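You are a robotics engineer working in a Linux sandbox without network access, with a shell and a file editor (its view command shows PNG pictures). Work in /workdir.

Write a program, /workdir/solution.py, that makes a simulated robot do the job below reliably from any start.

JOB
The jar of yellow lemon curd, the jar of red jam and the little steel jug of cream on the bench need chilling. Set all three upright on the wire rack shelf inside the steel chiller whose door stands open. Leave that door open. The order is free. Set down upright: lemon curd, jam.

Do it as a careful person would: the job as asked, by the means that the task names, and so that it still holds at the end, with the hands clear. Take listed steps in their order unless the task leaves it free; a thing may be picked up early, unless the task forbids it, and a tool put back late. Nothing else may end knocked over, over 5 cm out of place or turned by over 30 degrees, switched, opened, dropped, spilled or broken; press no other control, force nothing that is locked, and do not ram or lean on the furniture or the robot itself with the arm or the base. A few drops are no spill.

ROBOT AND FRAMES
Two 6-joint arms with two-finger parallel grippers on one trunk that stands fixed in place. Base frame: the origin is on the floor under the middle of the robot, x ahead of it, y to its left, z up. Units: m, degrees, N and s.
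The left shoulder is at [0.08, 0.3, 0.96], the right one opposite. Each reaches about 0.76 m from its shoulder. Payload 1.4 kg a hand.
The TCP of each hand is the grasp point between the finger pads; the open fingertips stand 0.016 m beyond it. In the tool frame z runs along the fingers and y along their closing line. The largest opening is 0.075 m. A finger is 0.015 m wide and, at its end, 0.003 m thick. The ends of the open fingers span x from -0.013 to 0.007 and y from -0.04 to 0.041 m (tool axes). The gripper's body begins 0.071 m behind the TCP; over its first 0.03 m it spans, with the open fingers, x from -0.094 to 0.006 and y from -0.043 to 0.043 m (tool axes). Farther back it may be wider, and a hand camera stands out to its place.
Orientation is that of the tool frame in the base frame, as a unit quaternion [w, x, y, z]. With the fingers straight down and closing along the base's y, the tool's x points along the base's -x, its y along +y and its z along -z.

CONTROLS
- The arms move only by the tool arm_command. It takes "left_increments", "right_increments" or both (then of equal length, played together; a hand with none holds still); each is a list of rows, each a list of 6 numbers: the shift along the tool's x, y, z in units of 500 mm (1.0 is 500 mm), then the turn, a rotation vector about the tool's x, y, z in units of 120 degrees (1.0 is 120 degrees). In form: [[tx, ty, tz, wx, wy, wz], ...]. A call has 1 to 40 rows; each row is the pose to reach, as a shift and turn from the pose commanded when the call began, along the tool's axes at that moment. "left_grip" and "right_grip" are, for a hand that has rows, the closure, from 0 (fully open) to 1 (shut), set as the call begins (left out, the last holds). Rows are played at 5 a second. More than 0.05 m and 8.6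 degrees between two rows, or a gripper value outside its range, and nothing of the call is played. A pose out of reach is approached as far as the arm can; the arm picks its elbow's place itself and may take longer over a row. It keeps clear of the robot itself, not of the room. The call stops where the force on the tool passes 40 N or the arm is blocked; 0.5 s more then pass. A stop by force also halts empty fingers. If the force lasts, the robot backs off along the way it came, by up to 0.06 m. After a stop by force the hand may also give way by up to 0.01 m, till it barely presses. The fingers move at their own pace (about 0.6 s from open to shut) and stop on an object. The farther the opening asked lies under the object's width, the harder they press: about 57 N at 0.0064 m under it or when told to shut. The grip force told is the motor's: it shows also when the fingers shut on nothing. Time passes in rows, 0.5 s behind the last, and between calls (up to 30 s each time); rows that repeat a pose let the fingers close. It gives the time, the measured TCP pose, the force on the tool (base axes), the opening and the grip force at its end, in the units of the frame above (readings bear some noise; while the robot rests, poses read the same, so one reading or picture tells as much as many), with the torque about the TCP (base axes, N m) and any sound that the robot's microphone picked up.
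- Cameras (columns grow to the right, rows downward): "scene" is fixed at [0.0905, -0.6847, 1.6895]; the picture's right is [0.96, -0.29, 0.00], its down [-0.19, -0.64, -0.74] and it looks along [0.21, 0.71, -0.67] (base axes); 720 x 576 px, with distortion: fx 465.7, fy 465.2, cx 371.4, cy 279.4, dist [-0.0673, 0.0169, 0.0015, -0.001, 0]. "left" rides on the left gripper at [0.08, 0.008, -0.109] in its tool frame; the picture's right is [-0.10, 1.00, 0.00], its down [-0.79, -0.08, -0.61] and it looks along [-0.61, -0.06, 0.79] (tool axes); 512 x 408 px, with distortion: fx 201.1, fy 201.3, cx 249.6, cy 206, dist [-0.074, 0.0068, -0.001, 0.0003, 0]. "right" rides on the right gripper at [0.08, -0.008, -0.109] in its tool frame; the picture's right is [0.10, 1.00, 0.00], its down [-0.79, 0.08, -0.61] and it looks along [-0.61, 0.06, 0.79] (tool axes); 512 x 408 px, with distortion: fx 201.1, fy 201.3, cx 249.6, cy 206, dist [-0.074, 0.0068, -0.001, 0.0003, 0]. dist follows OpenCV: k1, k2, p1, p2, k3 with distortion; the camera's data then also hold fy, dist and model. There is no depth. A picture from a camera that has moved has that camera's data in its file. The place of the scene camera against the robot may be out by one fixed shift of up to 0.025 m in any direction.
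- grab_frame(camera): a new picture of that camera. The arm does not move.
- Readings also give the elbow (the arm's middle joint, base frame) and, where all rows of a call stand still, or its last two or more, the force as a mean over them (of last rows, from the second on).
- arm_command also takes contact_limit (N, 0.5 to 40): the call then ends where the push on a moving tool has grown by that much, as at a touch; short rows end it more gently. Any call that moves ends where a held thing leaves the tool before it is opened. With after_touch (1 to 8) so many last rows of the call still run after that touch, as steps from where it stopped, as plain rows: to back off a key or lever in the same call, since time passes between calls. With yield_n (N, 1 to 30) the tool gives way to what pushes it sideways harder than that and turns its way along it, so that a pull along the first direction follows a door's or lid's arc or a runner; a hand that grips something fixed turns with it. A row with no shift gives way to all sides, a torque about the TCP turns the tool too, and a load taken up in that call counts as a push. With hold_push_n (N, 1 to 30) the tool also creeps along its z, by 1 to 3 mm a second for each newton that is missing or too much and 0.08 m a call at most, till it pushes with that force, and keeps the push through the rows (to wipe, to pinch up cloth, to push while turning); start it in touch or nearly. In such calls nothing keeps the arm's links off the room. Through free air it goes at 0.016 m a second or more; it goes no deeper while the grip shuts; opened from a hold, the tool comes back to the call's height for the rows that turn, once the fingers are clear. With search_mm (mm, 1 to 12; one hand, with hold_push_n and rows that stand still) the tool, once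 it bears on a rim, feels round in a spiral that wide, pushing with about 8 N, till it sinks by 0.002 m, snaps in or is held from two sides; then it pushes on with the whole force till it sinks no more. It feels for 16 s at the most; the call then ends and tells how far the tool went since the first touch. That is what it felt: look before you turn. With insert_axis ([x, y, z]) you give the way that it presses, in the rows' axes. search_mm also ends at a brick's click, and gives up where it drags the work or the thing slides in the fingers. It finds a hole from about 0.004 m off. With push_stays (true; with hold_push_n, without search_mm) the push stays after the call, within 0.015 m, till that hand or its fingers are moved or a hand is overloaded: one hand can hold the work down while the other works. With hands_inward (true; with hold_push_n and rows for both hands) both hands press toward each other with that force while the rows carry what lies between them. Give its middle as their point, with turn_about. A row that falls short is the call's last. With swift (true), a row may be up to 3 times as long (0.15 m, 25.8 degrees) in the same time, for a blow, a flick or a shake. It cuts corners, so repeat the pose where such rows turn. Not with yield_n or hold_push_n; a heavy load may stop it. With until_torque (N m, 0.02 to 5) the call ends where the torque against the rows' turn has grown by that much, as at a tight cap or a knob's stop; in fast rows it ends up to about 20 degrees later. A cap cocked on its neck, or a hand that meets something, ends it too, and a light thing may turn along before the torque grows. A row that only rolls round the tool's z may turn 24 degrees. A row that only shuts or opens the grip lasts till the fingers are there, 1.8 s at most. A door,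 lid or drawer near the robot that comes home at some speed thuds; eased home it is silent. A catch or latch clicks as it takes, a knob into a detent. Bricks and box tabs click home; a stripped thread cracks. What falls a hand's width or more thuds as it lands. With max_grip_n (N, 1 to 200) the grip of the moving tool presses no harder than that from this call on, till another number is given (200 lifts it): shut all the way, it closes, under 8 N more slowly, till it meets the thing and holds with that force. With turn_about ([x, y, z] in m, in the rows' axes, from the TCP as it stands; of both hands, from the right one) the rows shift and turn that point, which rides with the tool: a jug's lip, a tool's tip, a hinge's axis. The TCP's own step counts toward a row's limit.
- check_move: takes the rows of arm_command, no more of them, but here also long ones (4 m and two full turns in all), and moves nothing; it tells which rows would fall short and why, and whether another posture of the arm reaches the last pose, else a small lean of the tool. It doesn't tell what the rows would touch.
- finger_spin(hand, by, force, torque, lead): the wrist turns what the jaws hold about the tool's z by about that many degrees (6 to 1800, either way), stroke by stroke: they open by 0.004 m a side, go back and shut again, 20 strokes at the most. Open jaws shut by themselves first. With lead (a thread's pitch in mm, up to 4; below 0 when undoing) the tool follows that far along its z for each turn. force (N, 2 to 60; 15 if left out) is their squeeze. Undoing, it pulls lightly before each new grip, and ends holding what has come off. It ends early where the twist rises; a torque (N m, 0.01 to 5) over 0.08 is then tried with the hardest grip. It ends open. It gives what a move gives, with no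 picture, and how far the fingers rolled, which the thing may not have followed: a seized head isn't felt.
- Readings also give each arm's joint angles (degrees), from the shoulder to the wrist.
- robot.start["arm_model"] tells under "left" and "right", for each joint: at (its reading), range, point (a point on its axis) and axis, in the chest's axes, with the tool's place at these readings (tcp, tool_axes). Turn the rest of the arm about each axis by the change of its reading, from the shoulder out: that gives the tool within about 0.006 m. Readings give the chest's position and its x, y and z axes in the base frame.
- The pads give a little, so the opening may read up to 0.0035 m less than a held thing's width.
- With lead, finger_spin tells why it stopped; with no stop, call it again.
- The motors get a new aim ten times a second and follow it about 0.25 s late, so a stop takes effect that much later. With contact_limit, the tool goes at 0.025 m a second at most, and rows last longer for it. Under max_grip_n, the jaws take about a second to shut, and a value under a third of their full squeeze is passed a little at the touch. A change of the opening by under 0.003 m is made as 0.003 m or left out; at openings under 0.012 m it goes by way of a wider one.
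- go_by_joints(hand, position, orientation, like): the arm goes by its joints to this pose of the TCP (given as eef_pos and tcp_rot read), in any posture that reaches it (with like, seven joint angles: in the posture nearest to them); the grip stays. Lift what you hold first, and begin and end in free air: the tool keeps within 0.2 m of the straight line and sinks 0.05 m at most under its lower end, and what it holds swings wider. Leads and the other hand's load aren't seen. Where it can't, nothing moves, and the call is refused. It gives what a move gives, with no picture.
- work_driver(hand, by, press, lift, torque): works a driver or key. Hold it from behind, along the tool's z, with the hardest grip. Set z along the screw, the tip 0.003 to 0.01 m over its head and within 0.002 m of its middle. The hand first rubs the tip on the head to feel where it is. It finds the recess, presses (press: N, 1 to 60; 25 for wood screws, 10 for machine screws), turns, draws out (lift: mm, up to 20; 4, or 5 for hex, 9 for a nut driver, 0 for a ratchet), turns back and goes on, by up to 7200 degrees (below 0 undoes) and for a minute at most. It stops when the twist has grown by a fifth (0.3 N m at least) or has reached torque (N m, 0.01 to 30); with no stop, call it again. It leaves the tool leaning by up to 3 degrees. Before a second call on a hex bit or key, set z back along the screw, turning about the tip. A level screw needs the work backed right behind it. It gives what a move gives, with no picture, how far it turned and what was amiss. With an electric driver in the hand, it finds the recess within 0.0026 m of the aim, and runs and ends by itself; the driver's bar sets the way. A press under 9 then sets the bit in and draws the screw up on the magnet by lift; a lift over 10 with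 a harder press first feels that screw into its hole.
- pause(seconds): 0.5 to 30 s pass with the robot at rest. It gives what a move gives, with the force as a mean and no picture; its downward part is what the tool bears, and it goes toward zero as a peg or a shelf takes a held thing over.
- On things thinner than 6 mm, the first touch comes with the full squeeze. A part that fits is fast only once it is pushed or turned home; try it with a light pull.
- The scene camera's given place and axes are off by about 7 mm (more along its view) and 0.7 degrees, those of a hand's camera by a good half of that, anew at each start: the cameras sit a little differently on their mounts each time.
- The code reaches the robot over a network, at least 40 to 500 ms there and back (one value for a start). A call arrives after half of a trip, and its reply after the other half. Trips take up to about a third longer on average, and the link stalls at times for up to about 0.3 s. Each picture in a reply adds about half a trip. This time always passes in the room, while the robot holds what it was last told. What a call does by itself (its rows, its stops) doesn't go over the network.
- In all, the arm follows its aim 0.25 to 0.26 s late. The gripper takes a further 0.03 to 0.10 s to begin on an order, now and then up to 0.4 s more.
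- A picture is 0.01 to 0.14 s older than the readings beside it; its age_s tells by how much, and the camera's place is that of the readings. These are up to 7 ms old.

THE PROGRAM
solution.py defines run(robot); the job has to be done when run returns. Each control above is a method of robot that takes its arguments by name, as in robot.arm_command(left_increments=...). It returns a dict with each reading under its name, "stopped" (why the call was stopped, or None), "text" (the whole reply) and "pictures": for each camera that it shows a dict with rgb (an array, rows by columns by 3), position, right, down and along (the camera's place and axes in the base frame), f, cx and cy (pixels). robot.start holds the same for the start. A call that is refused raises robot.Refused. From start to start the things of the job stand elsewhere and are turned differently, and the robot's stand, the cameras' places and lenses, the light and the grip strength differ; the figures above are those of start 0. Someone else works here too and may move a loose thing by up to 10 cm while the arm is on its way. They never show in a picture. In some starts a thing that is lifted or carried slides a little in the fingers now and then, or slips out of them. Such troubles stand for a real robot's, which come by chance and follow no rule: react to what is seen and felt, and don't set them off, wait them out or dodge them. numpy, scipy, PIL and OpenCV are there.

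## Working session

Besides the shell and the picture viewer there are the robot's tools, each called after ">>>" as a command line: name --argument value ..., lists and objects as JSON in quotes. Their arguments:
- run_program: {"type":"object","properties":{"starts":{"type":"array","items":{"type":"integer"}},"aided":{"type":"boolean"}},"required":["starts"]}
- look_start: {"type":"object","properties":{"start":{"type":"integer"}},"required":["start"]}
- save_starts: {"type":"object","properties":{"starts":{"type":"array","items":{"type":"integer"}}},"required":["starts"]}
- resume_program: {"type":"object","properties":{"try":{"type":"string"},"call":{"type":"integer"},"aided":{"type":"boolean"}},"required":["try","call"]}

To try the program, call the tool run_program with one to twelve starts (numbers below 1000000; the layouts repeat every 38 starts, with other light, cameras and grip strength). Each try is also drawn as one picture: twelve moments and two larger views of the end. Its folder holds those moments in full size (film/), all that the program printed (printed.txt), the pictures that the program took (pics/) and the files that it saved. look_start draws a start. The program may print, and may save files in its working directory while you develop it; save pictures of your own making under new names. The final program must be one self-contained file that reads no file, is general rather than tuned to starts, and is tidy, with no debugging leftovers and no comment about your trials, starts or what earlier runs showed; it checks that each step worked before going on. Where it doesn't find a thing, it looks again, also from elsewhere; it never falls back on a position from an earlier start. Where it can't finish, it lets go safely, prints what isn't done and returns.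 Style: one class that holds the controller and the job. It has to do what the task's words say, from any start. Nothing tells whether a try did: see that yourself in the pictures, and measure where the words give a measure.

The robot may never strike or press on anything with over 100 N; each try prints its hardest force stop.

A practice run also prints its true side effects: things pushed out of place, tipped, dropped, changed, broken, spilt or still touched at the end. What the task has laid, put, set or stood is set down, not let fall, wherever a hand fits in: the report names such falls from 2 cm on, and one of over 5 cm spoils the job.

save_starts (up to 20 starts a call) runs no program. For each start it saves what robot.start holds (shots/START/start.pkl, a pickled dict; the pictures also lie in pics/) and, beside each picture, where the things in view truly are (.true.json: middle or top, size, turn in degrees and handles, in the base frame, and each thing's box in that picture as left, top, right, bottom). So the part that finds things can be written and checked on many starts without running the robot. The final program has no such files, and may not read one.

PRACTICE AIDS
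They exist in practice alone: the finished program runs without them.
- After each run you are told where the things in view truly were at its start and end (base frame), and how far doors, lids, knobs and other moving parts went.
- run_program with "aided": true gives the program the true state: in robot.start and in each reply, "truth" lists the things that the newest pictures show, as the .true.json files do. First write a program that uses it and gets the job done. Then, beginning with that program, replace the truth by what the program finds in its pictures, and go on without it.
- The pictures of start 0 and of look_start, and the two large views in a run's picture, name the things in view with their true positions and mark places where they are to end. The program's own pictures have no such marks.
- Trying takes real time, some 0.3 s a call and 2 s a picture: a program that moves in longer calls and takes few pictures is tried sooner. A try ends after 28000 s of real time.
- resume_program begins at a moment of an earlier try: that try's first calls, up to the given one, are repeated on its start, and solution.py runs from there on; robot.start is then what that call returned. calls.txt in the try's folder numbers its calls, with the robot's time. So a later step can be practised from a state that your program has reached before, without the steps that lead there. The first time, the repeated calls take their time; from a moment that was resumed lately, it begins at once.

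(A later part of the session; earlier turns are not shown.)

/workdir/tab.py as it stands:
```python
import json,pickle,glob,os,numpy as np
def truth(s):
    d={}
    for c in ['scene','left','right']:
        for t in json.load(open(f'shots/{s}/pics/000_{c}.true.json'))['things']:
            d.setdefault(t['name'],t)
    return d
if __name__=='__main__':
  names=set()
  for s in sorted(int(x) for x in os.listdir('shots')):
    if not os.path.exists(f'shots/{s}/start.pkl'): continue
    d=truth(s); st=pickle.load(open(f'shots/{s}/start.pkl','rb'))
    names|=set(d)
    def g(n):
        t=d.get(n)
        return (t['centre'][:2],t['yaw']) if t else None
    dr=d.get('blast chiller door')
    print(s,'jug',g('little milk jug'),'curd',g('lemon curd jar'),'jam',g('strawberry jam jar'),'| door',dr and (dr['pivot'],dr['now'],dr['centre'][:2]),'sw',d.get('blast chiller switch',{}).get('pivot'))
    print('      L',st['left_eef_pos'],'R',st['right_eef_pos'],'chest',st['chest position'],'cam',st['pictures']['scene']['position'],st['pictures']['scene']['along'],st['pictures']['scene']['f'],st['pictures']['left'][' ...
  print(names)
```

```bash
cd /workdir; cat > sheet.py <<'E'
import cv2,sys,numpy as np,os
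def sheet(files,out,cols=3,w=None,labels=None):
    ims=[]
    for i,f in enumerate(files):
        im=cv2.imread(f) if isinstance(f,str) else f.copy()
        if w: im=cv2.resize(im,(w,int(im.shape[0]*w/im.shape[1])),interpolation=cv2.INTER_AREA if w<im.shape[1] else cv2.INTER_CUBIC)
        if labels: cv2.putText(im,str(labels[i]),(5,22),0,0.7,(0,255,255),2)
        ims.append(im)
    H=max(i.shape[0] for i in ims);W=max(i.shape[1] for i in ims)
    rows=(len(ims)+cols-1)//cols
    S=np.zeros((rows*H,cols*W,3),np.uint8)
    for i,im in enumerate(ims): S[i//cols*H:i//cols*H+im.shape[0],i%cols*W:i%cols*W+im.shape[1]]=im
    cv2.imwrite(out,S)
E
python3 -c "
from sheet import *
ss=[s for s in range(38) if s!=34]
for k in range(4):
    q=ss[k*9:k*9+9] if k<3 else ss[27:]
    sheet([f'shots/{s}/pics/000_scene.png' for s in q],f'pics/scenes{k}.png',3 if k<3 else 4,600 if k<3 else 480,q)
from tab import truth
for s in ss:
    d=truth(s)
    if 'blast chiller shelf' in d: print(s,d['blast chiller shelf'],d.get('blast chiller door',{}).get('pivot'))
    if 'nutmeg pot' in d: print(s,d['nutmeg pot'])
for s in (13,21,33): 
    print(s)
    for t in truth(s).values(): print('   ',t)
"
```

```text
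2 {'name': 'blast chiller shelf', 'top': [0.7, 0.19, 1.06], 'size': [0.38, 0.28], 'yaw': 90.0} [0.493, 0.436, 0.92]
12 {'name': 'blast chiller shelf', 'top': [0.75, 0.44, 1.06], 'size': [0.38, 0.28], 'yaw': 90.0} [0.543, 0.686, 0.92]
12 {'name': 'nutmeg pot', 'centre': [0.582, -0.372, 0.567], 'size': [0.062, 0.062, 0.135], 'yaw': -86.0, 'tilt': 0, 'foot_top_z': [0.5, 0.635]}
16 {'name': 'blast chiller shelf', 'top': [0.75, 0.44, 1.06], 'size': [0.38, 0.28], 'yaw': 90.0} [0.543, 0.686, 0.92]
16 {'name': 'nutmeg pot', 'centre': [0.582, -0.372, 0.567], 'size': [0.062, 0.062, 0.135], 'yaw': -86.0, 'tilt': 0, 'foot_top_z': [0.5, 0.635]}
17 {'name': 'blast chiller shelf', 'top': [0.65, 0.44, 1.06], 'size': [0.38, 0.28], 'yaw': 90.0} [0.443, 0.686, 0.92]
20 {'name': 'blast chiller shelf', 'top': [0.7, 0.19, 1.06], 'size': [0.38, 0.28], 'yaw': 90.0} [0.493, 0.436, 0.92]
21 {'name': 'blast chiller shelf', 'top': [0.219, 0.841, 1.06], 'size': [0.38, 0.28], 'yaw': 135.0} [-0.101, 0.869, 0.92]
22 {'name': 'blast chiller shelf', 'top': [0.7, 0.19, 1.06], 'size': [0.38, 0.28], 'yaw': 90.0} [0.493, 0.436, 0.92]
24 {'name': 'blast chiller shelf', 'top': [0.7, 0.24, 1.06], 'size': [0.38, 0.28], 'yaw': 90.0} [0.493, 0.486, 0.92]
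25 {'name': 'blast chiller shelf', 'top': [0.7, 0.29, 1.06], 'size': [0.38, 0.28], 'yaw': 90.0} [0.493, 0.536, 0.92]
26 {'name': 'blast chiller shelf', 'top': [0.7, 0.19, 1.06], 'size': [0.38, 0.28], 'yaw': 90.0} [0.493, 0.436, 0.92]
27 {'name': 'blast chiller shelf', 'top': [0.65, 0.24, 1.06], 'size': [0.38, 0.28], 'yaw': 90.0} [0.443, 0.486, 0.92]
30 {'name': 'blast chiller shelf', 'top': [0.65, 0.24, 1.06], 'size': [0.38, 0.28], 'yaw': 90.0} [0.443, 0.486, 0.92]
32 {'name': 'blast chiller shelf', 'top': [0.75, 0.44, 1.06], 'size': [0.38, 0.28], 'yaw': 90.0} [0.543, 0.686, 0.92]
32 {'name': 'nutmeg pot', 'centre': [0.582, -0.372, 0.567], 'size': [0.062, 0.062, 0.135], 'yaw': -86.0, 'tilt': 0, 'foot_top_z': [0.5, 0.635]}
33 {'name': 'blast chiller shelf', 'top': [0.75, 0.44, 1.06], 'size': [0.38, 0.28], 'yaw': 90.0} None
36 {'name': 'blast chiller shelf', 'top': [0.7, 0.19, 1.06], 'size': [0.38, 0.28], 'yaw': 90.0} [0.493, 0.436, 0.92]
13
    {'name': 'little milk jug', 'centre': [0.363, 0.048, 0.93], 'size': [0.073, 0.054, 0.06], 'yaw': 37.0, 'tilt': 0, 'foot_top_z': [0.9, 0.96], 'box': [338, 318, 384, 361]}
    {'name': 'lemon curd jar', 'centre': [0.36, 0.211, 0.957], 'size': [0.076, 0.076, 0.115], 'yaw': -30.0, 'tilt': 0, 'foot_top_z': [0.9, 1.015], 'box': [252, 371, 309, 438]}
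    {'name': 'strawberry jam jar', 'centre': [0.489, -0.101, 0.957], 'size': [0.076, 0.076, 0.115], 'yaw': 54.0, 'tilt': 0, 'foot_top_z': [0.9, 1.015], 'box': [380, 188, 398, 257]}
    {'name': 'blast chiller door', 'centre': [0.146, 0.419, 1.105], 'handles': [[-0.063, 0.476, 1.155]], 'moves': 'turns', 'axis': [0.0, 0.0, -1.0], 'pivot': [0.393, 0.436, 0.92], 'now': 90.0, 'shut_open': [0.0, 100.0], 'box': [28, 418, 215, 543]}
    {'name': 'right dough roll', 'centre': [0.35, -0.302, 0.92], 'size': [0.066, 0.066, 0.032], 'yaw': 90.0, 'tilt': 0, 'foot_top_z': [0.904, 0.936], 'box': [493, 200, 530, 234]}
    {'name': 'dough prover door', 'centre': [0.448, -0.401, 1.106], 'handles': [[0.398, -0.6, 1.155]], 'moves': 'turns', 'axis': [0.0, 0.0, -1.0], 'pivot': [0.438, -0.144, 0.92], 'now': 0.0, 'shut_open': [0.0, 100.0], 'box': [404, -23, 657, 237]}
    {'name': 'small dough roll tray', 'centre': [0.35, -0.252, 0.906], 'size': [0.2, 0.09, 0.012], 'yaw': -90.0, 'tilt': 0, 'foot_top_z': [0.9, 0.912], 'box': [436, 188, 547, 287]}
    {'name': 'left dough roll', 'centre': [0.35, -0.202, 0.92], 'size': [0.066, 0.066, 0.032], 'yaw': 90.0, 'tilt': 0, 'foot_top_z': [0.904, 0.936], 'box': [454, 233, 492, 269]}
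    {'name': 'prover water dish', 'centre': [0.54, -0.49, 0.968], 'size': [0.12, 0.114, 0.035], 'yaw': 90.0, 'tilt': 0, 'foot_top_z': [0.95, 0.985], 'box': [474, 49, 540, 109]}
    {'name': 'water jug', 'centre': [0.386, -0.747, 0.965], 'size': [0.152, 0.103, 0.13], 'yaw': -130.0, 'tilt': 0, 'foot_top_z': [0.9, 1.03], 'box': [607, 16, 641, 89]}
    {'name': 'spare lids drawer', 'centre': [0.474, 0.18, 0.711], 'handles': [[0.281, 0.18, 0.805]], 'moves': 'slides', 'axis': [-1.0, 0.0, 0.0], 'now': 0.0, 'shut_open': [0.0, 0.42], 'box': [212, 325, 447, 549]}
    {'name': 'blast chiller switch', 'centre': [0.425, 0.02, 1.346], 'handles': [[0.421, 0.02, 1.345]], 'moves': 'turns', 'axis': [0.0, -1.0, 0.0], 'pivot': [0.428, 0.02, 1.345], 'now': 0.0, 'shut_open': [0.0, 24.0], 'box': [321, 119, 342, 150]}
21
    {'name': 'little milk jug', 'centre': [0.197, 0.512, 0.93], 'size': [0.073, 0.054, 0.06], 'yaw': 61.0, 'tilt': 0, 'foot_top_z': [0.9, 0.96], 'box': [258, 358, 287, 396]}
    {'name': 'blast chiller shelf', 'top': [0.219, 0.841, 1.06], 'size': [0.38, 0.28], 'yaw': 135.0}
    {'name': 'lemon curd jar', 'centre': [0.024, 0.684, 0.957], 'size': [0.076, 0.076, 0.115], 'yaw': -154.0, 'tilt': 0, 'foot_top_z': [0.9, 1.015], 'box': [126, 366, 175, 438]}
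    {'name': 'strawberry jam jar', 'centre': [0.312, 0.462, 0.957], 'size': [0.076, 0.076, 0.115], 'yaw': -112.0, 'tilt': 0, 'foot_top_z': [0.9, 1.015], 'box': [291, 311, 325, 369]}
    {'name': 'blast chiller switch', 'centre': [0.216, 0.598, 1.346], 'handles': [[0.213, 0.595, 1.345]], 'moves': 'turns', 'axis': [0.71, -0.71, 0.0], 'pivot': [0.218, 0.6, 1.345], 'now': 0.0, 'shut_open': [0.0, 24.0], 'box': [210, 167, 223, 184]}
    {'name': 'left dough roll', 'centre': [0.366, 0.344, 0.92], 'size': [0.066, 0.066, 0.032], 'yaw': 135.0, 'tilt': 0, 'foot_top_z': [0.904, 0.936], 'box': [362, 339, 379, 359]}
    {'name': 'spare lids drawer', 'centre': [0.137, 0.746, 0.711], 'handles': [[0.001, 0.609, 0.805]], 'moves': 'slides', 'axis': [-0.71, -0.71, 0.0], 'now': 0.0, 'shut_open': [0.0, 0.42], 'box': [54, 401, 321, 587]}
    {'name': 'blast chiller door', 'centre': [-0.264, 0.682, 1.105], 'handles': [[-0.452, 0.575, 1.155]], 'moves': 'turns', 'axis': [0.0, 0.0, -1.0], 'pivot': [-0.101, 0.869, 0.92], 'now': 90.0, 'shut_open': [0.0, 100.0], 'box': [-8, 357, 72, 583]}
    {'name': 'small dough roll tray', 'centre': [0.401, 0.309, 0.906], 'size': [0.2, 0.09, 0.012], 'yaw': -46.0, 'tilt': 0, 'foot_top_z': [0.9, 0.912], 'box': [362, 327, 426, 367]}
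    {'name': 'right dough roll', 'centre': [0.436, 0.273, 0.92], 'size': [0.066, 0.066, 0.032], 'yaw': 135.0, 'tilt': 0, 'foot_top_z': [0.904, 0.936], 'box': [386, 328, 414, 347]}
33
    {'name': 'little milk jug', 'centre': [0.602, 0.156, 0.93], 'size': [0.073, 0.054, 0.06], 'yaw': 11.0, 'tilt': 0, 'foot_top_z': [0.9, 0.96], 'box': [334, 263, 360, 302]}
    {'name': 'blast chiller shelf', 'top': [0.75, 0.44, 1.06], 'size': [0.38, 0.28], 'yaw': 90.0}
    {'name': 'lemon curd jar', 'centre': [0.513, 0.253, 0.957], 'size': [0.076, 0.076, 0.115], 'yaw': 63.0, 'tilt': 0, 'foot_top_z': [0.9, 1.015], 'box': [300, 289, 340, 344]}
    {'name': 'strawberry jam jar', 'centre': [0.515, -0.001, 0.957], 'size': [0.076, 0.076, 0.115], 'yaw': 9.0, 'tilt': 0, 'foot_top_z': [0.9, 1.015], 'box': [412, 241, 452, 302]}
    {'name': 'right dough roll', 'centre': [0.5, -0.258, 0.92], 'size': [0.066, 0.066, 0.032], 'yaw': 90.0, 'tilt': 0, 'foot_top_z': [0.904, 0.936], 'box': [519, 234, 550, 259]}
    {'name': 'small dough roll tray', 'centre': [0.5, -0.208, 0.906], 'size': [0.2, 0.09, 0.012], 'yaw': -90.0, 'tilt': 0, 'foot_top_z': [0.9, 0.912], 'box': [468, 227, 563, 288]}
    {'name': 'left dough roll', 'centre': [0.5, -0.158, 0.92], 'size': [0.066, 0.066, 0.032], 'yaw': 90.0, 'tilt': 0, 'foot_top_z': [0.904, 0.936], 'box': [481, 250, 513, 275]}
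    {'name': 'water jug', 'centre': [0.536, -0.497, 0.965], 'size': [0.152, 0.103, 0.13], 'yaw': -130.0, 'tilt': 0, 'foot_top_z': [0.9, 1.03], 'box': [579, 145, 652, 202]}
    {'name': 'spare lids drawer', 'centre': [0.624, 0.43, 0.711], 'handles': [[0.431, 0.43, 0.805]], 'moves': 'slides', 'axis': [-1.0, 0.0, 0.0], 'now': 0.0, 'shut_open': [0.0, 0.42], 'box': [170, 350, 388, 492]}
    {'name': 'prover water dish', 'centre': [0.69, -0.24, 0.968], 'size': [0.12, 0.114, 0.035], 'yaw': 90.0, 'tilt': 0, 'foot_top_z': [0.95, 0.985], 'box': [456, 155, 510, 201]}
    {'name': 'dough prover door', 'centre': [0.598, -0.151, 1.106], 'handles': [[0.548, -0.35, 1.155]], 'moves': 'turns', 'axis': [0.0, 0.0, -1.0], 'pivot': [0.588, 0.106, 0.92], 'now': 0.0, 'shut_open': [0.0, 100.0], 'box': [362, 58, 594, 277]}
```

View /workdir/pics/scenes0.png

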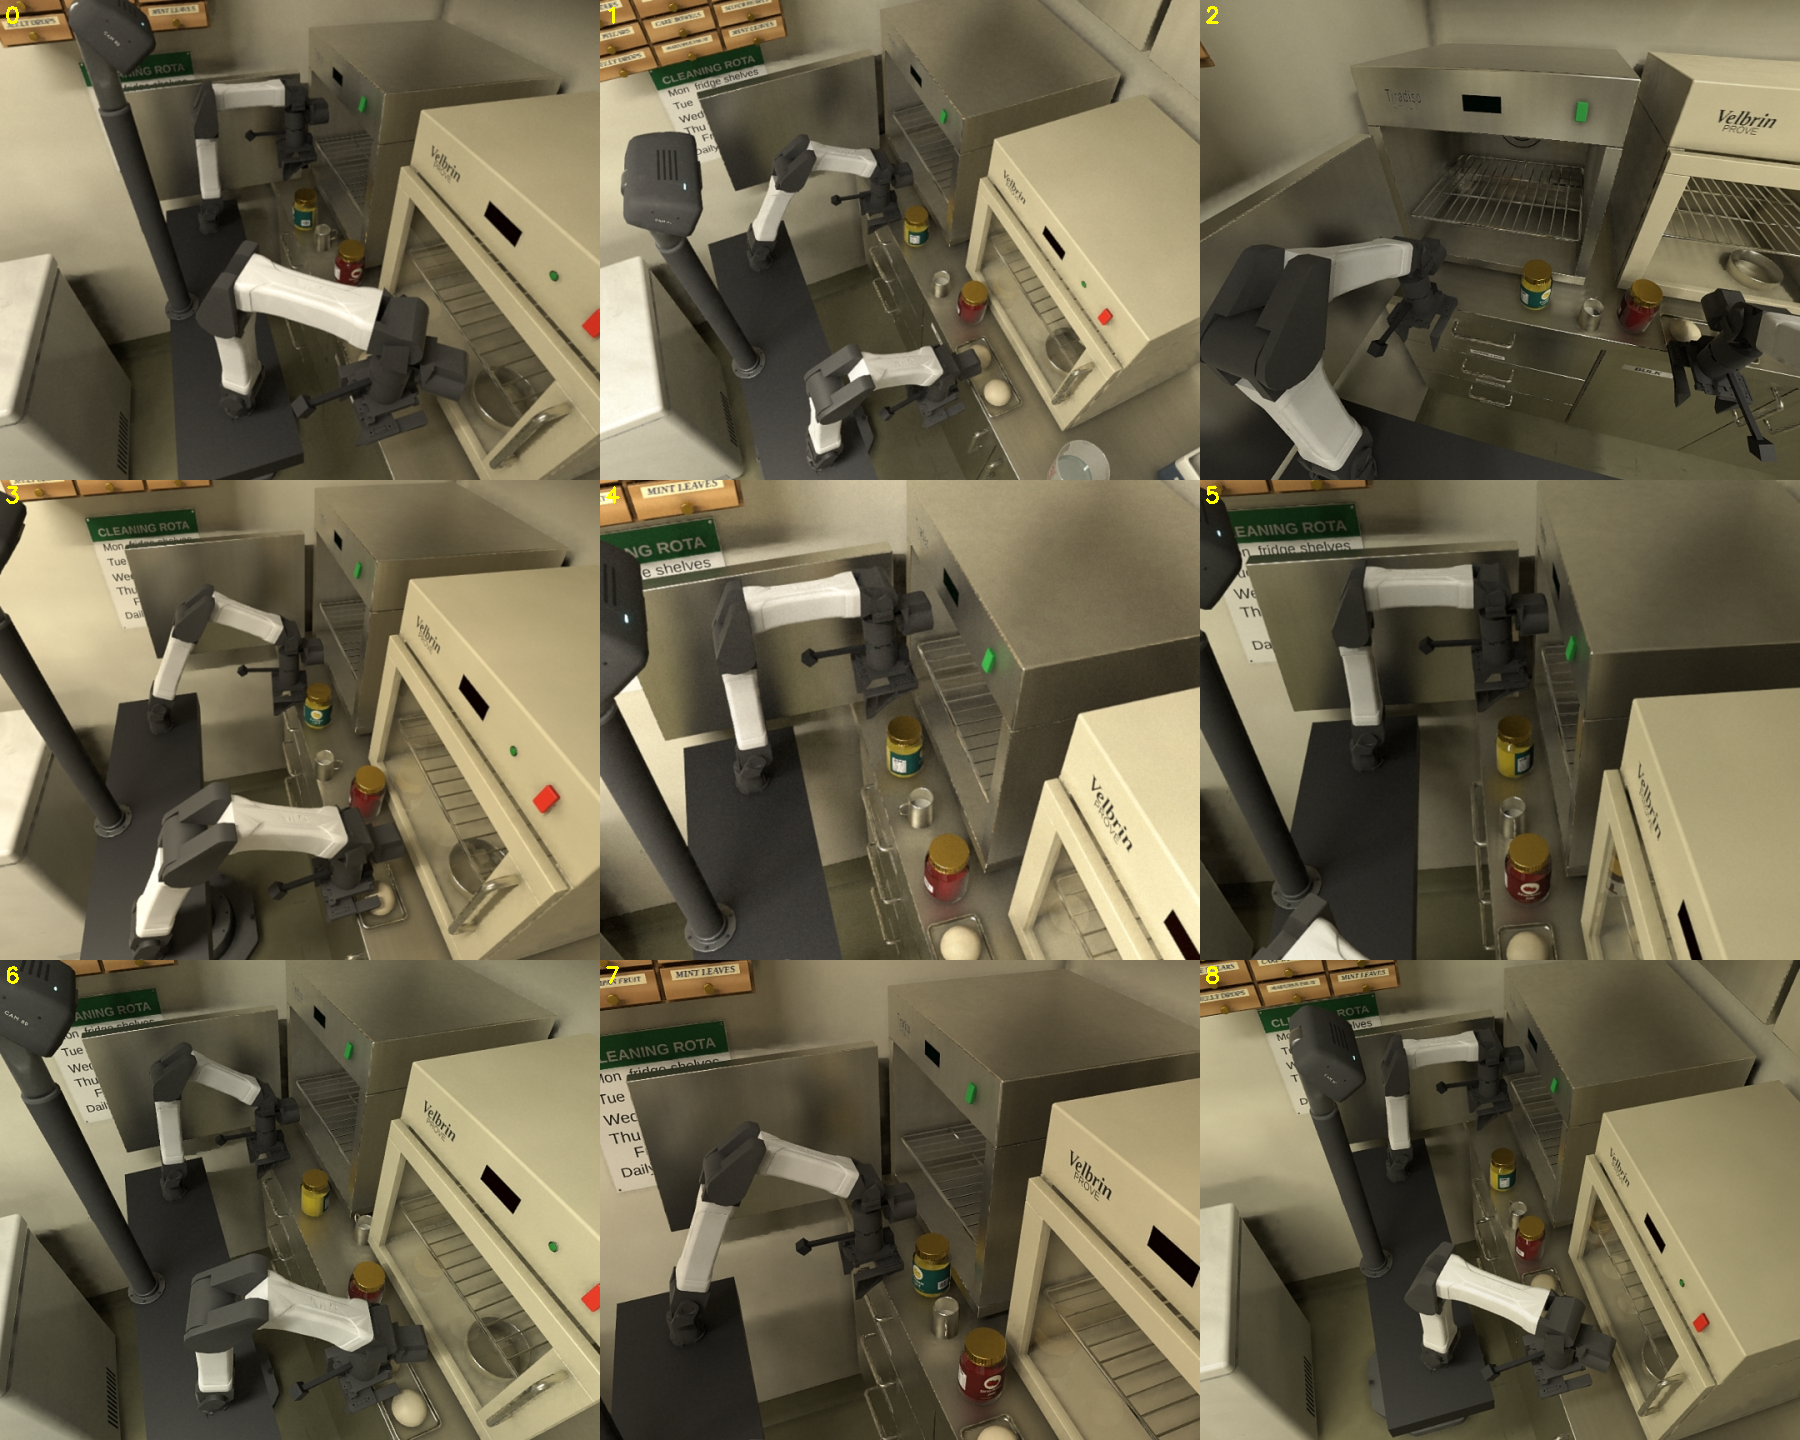

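View /workdir/pics/scenes1.png

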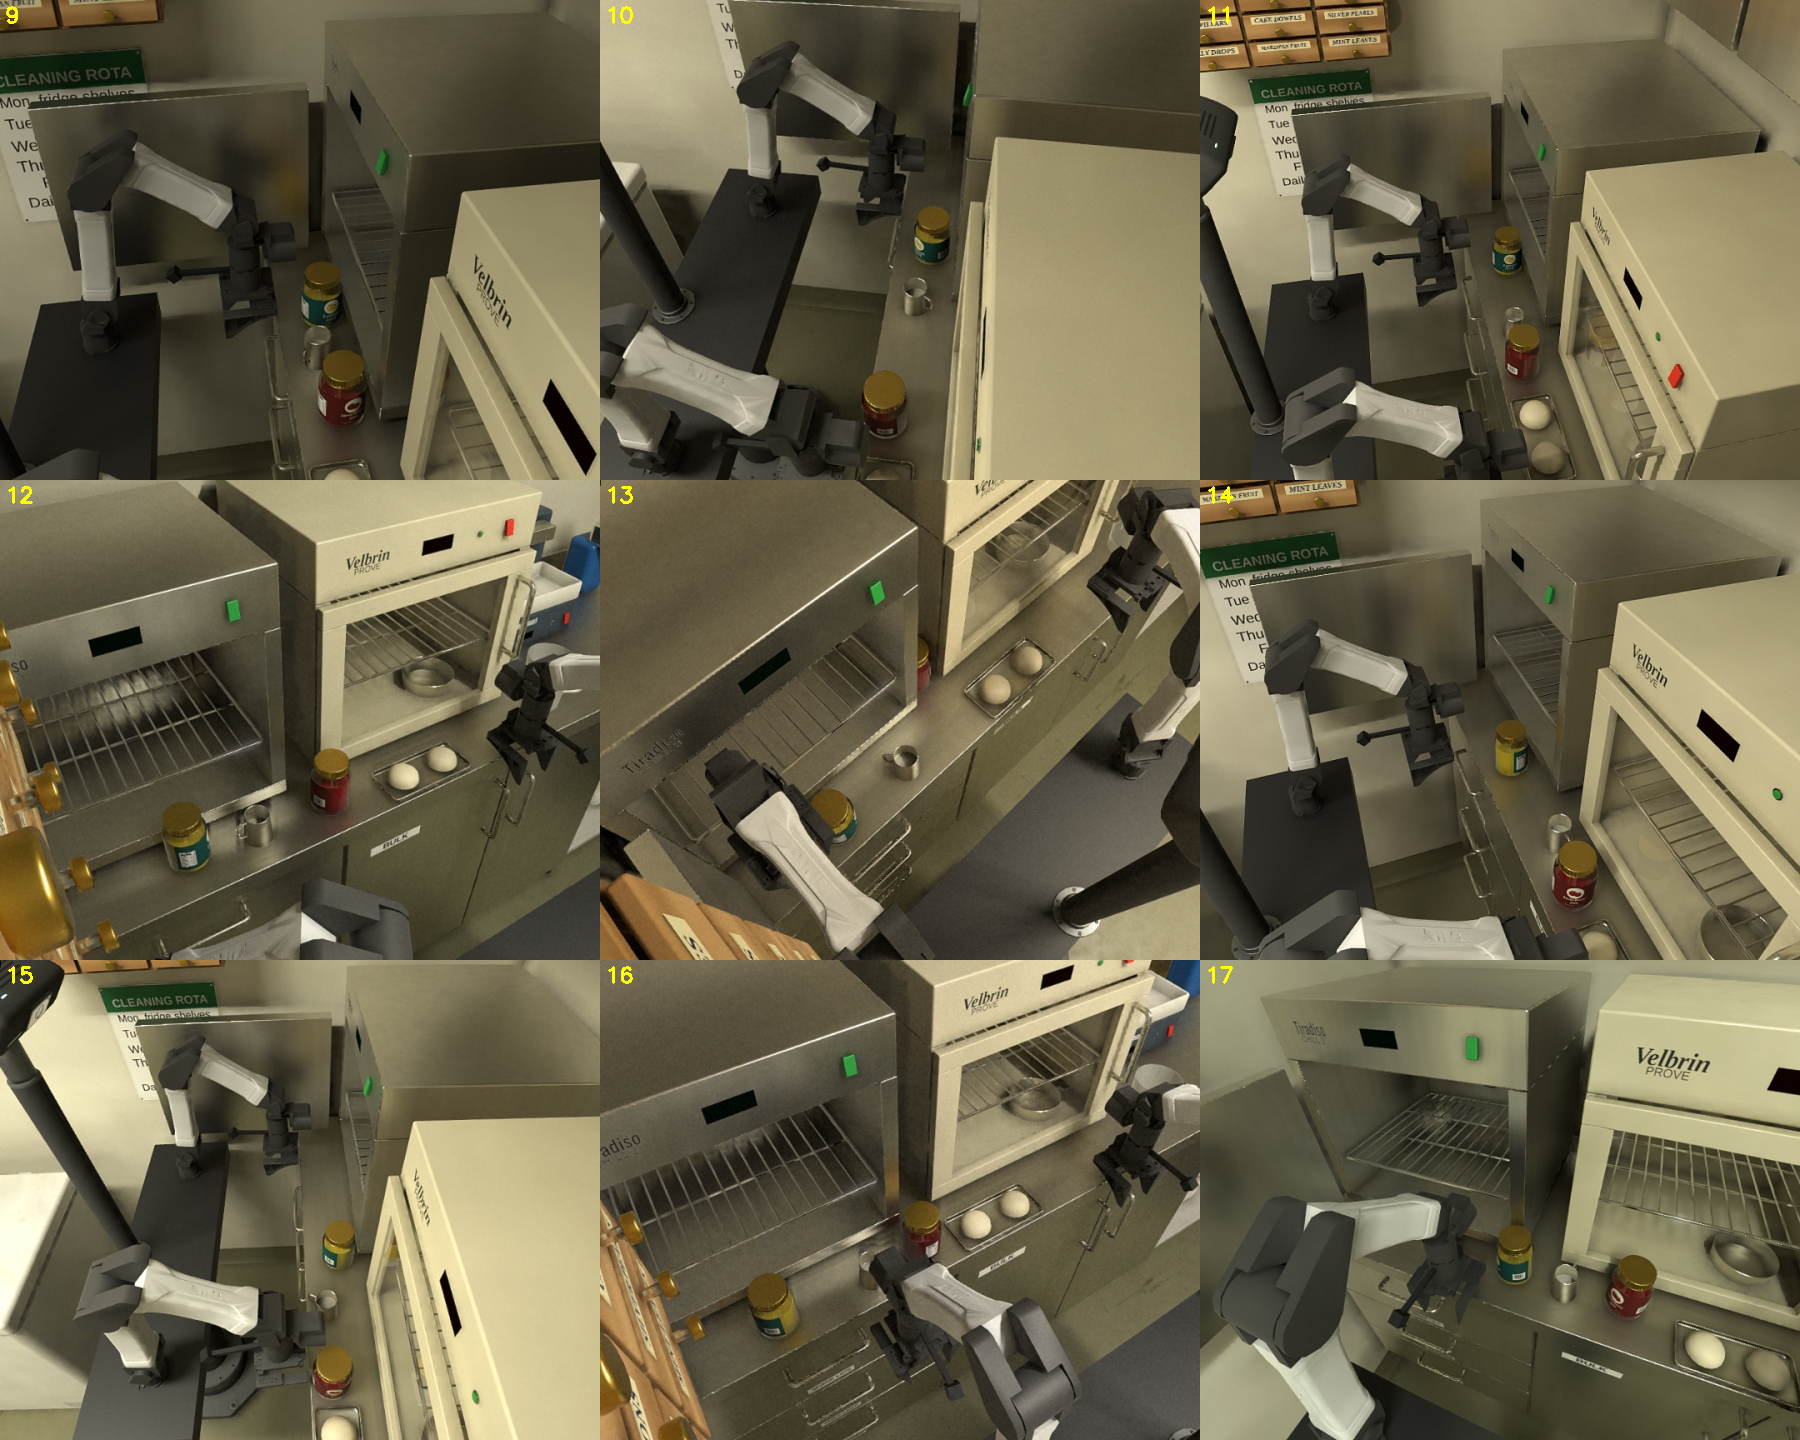

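View /workdir/pics/scenes2.png

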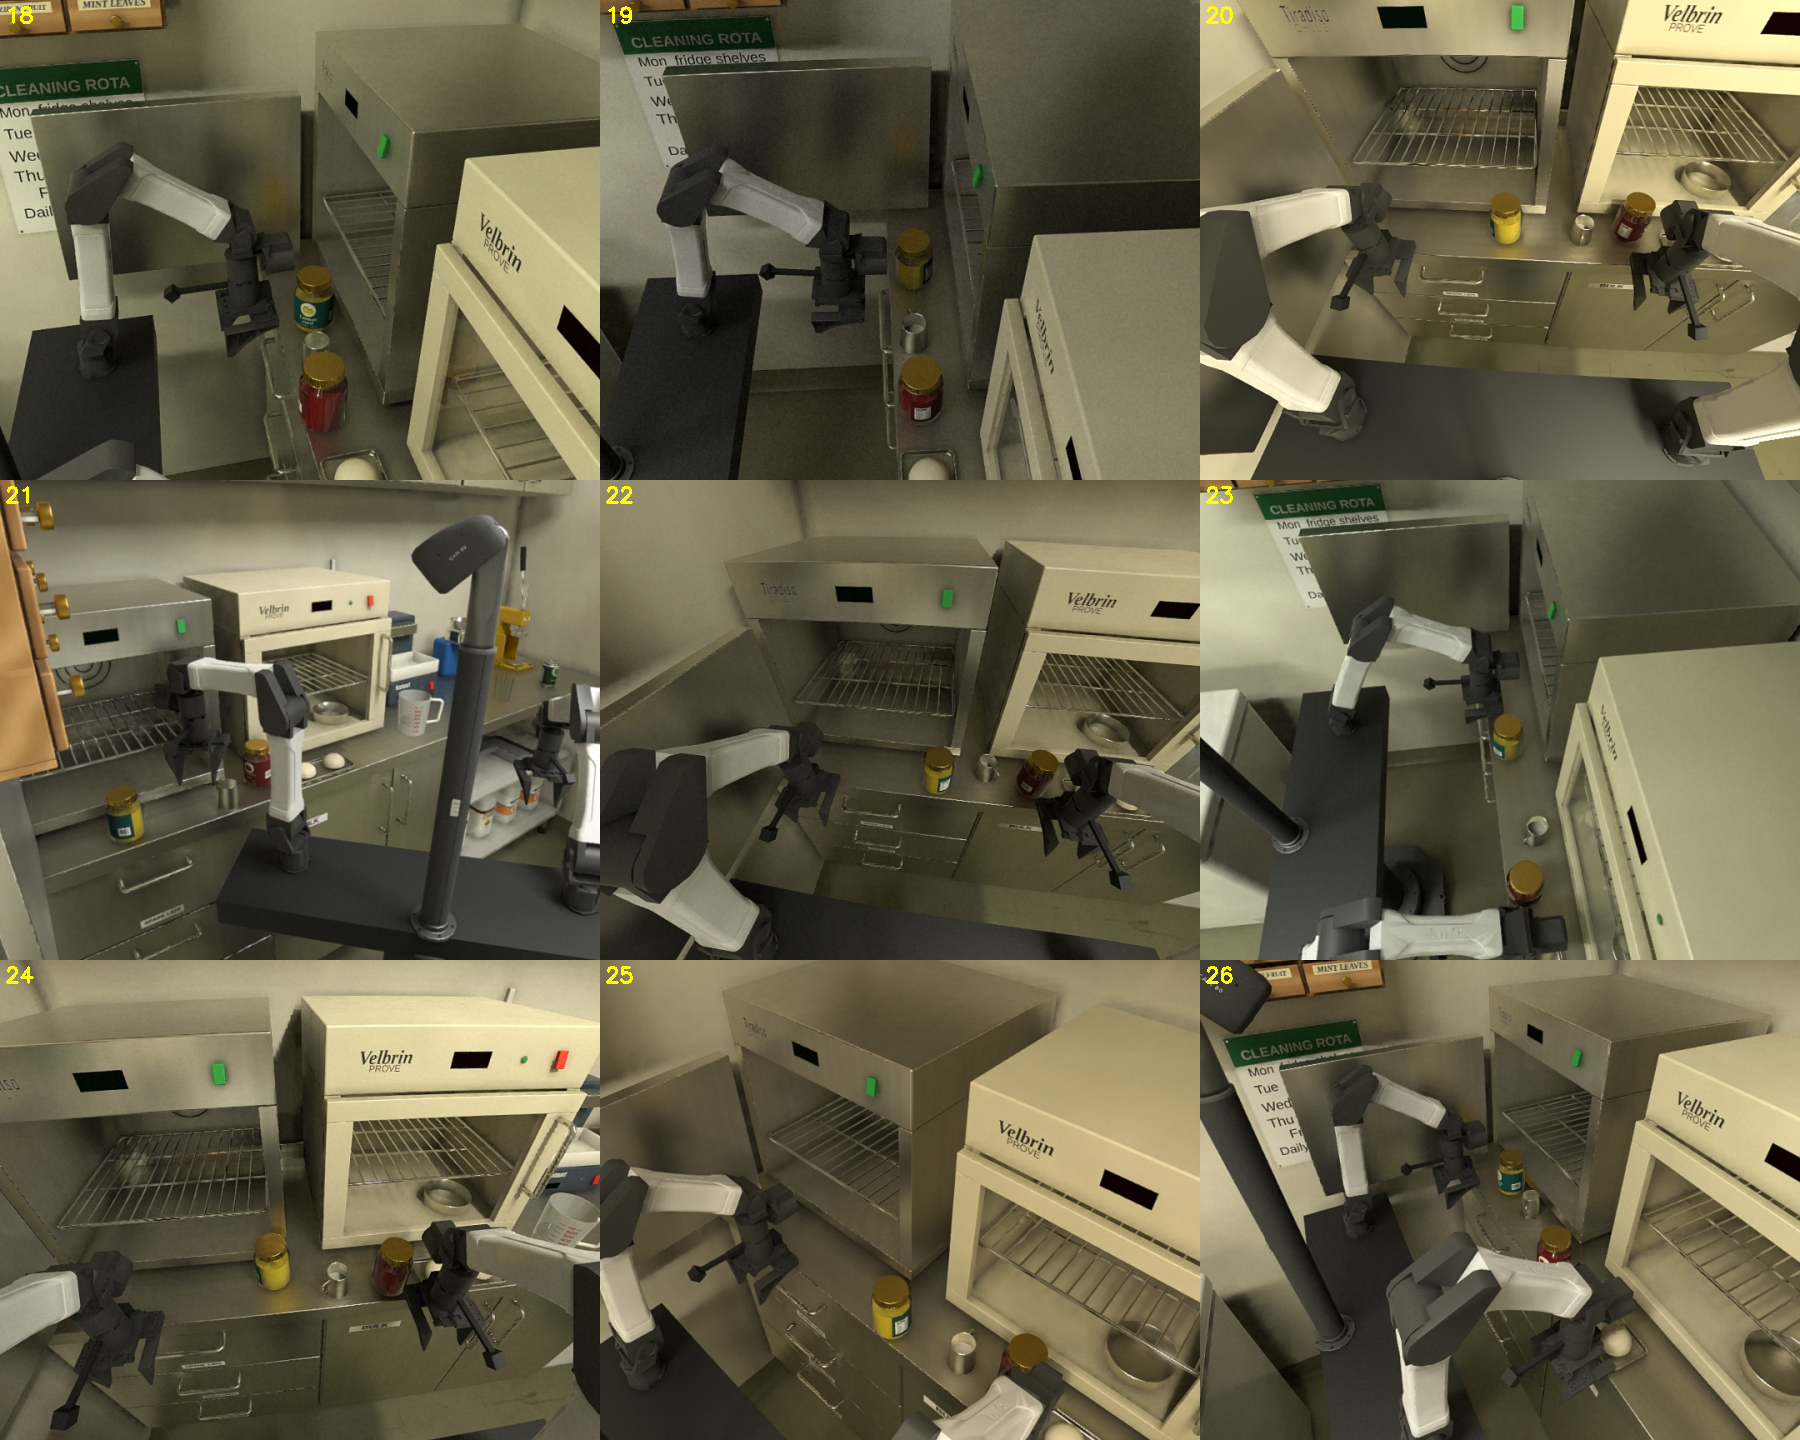

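View /workdir/pics/scenes3.png

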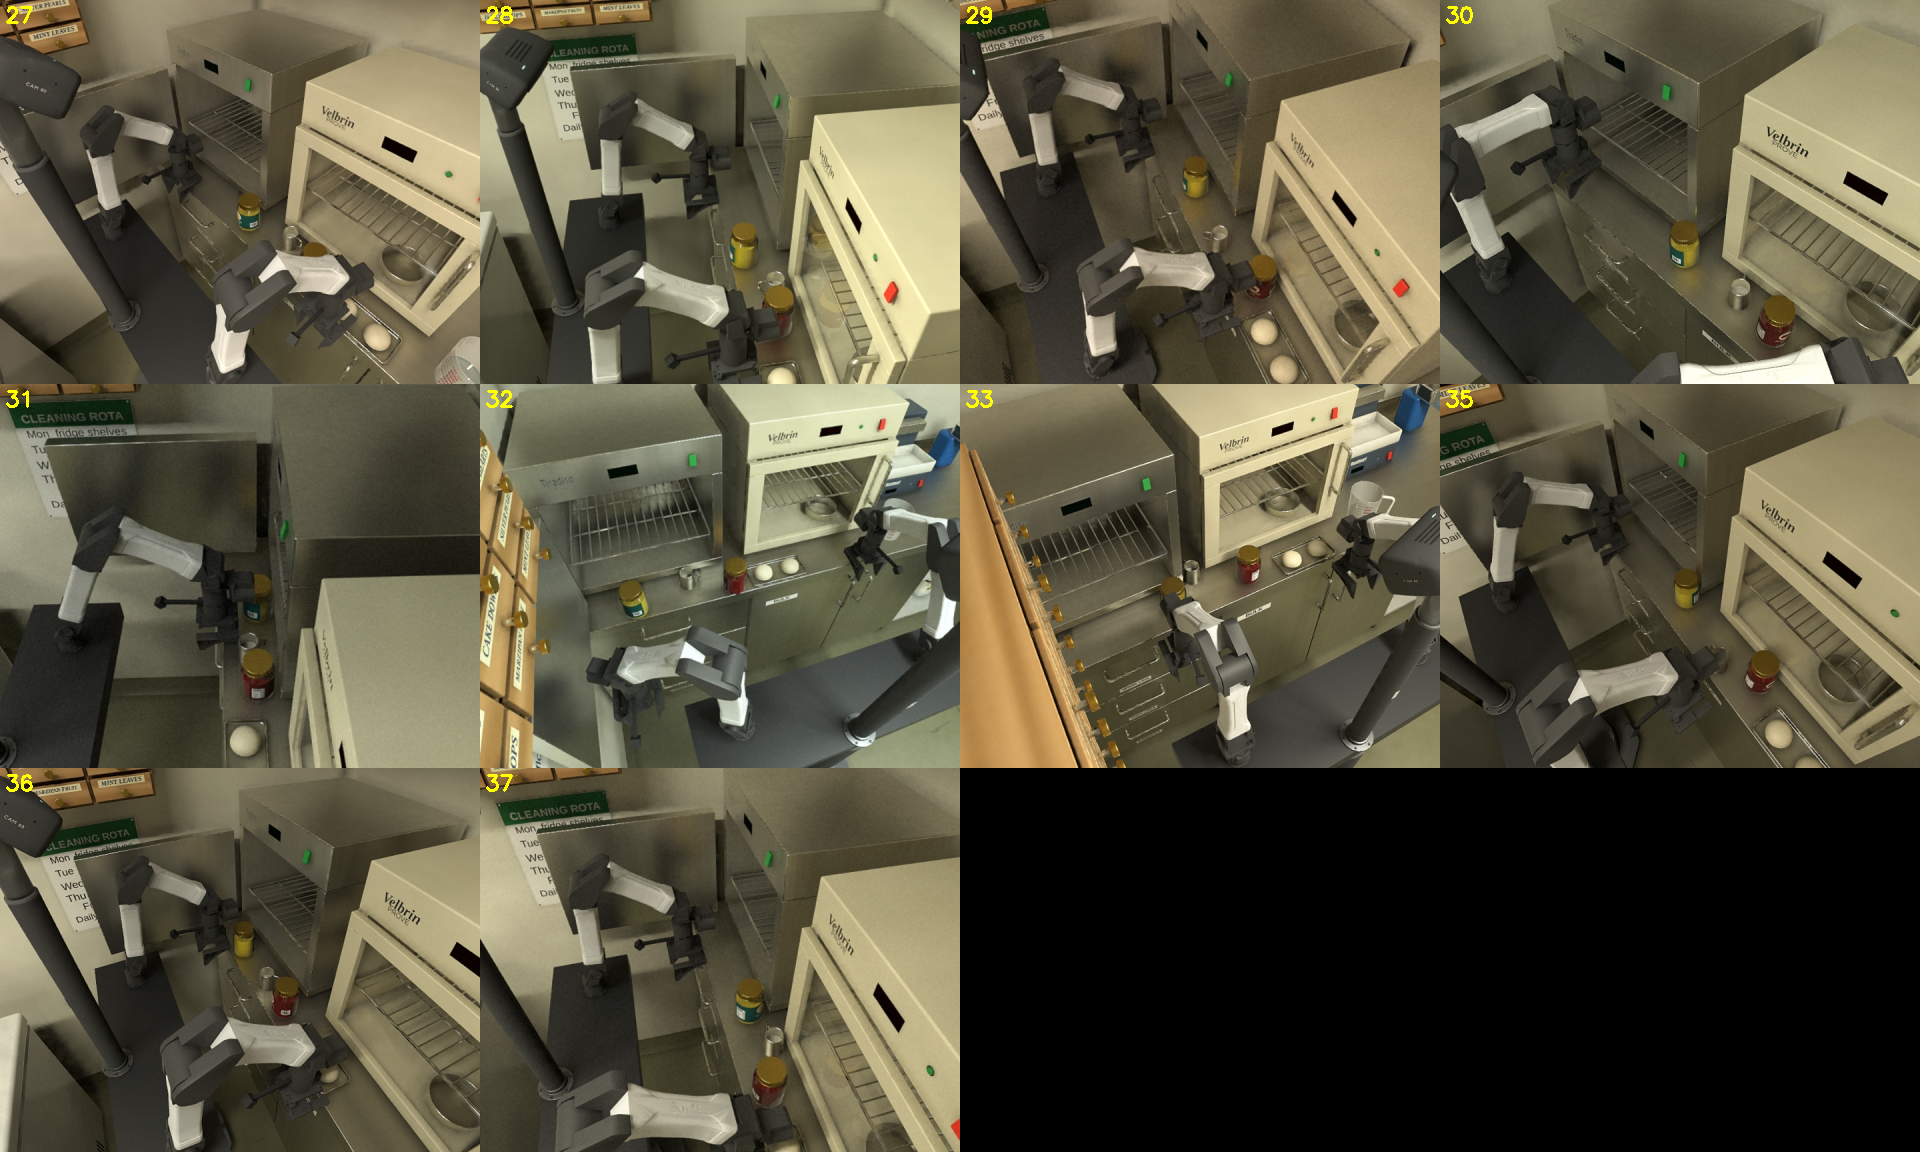

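```bash
cd /workdir; cat > crop.py <<'E'
import cv2,sys,numpy as np
def crop(f,x0,y0,x1,y1,k,gain=1.0,grid=20):
    im=cv2.imread(f) if isinstance(f,str) else f
    c=cv2.resize(im[y0:y1,x0:x1],None,fx=k,fy=k,interpolation=cv2.INTER_CUBIC)
    c=np.clip(255*(c/255.)**(1/gain),0,255).astype(np.uint8)
    if grid:
        for x in range((x0//grid+1)*grid,x1,grid):
            X=int((x-x0+.5)*k); cv2.line(c,(X,0),(X,8),(0,255,255),1); cv2.putText(c,str(x),(X-12,20),0,0.4,(0,255,255),1)
        for y in range((y0//grid+1)*grid,y1,grid):
            Y=int((y-y0+.5)*k); cv2.line(c,(0,Y),(8,Y),(0,255,255),1); cv2.putText(c,str(y),(10,Y+4),0,0.4,(0,255,255),1)
    return c
E
python3 -c "
from crop import *
cv2.imwrite('pics/a.png',crop('shots/22/pics/000_scene.png',130,50,600,420,3,1.5))
cv2.imwrite('pics/b.png',crop('shots/2/pics/000_left.png',0,0,512,408,2,1.6))
"
```

```text
(no output)
```

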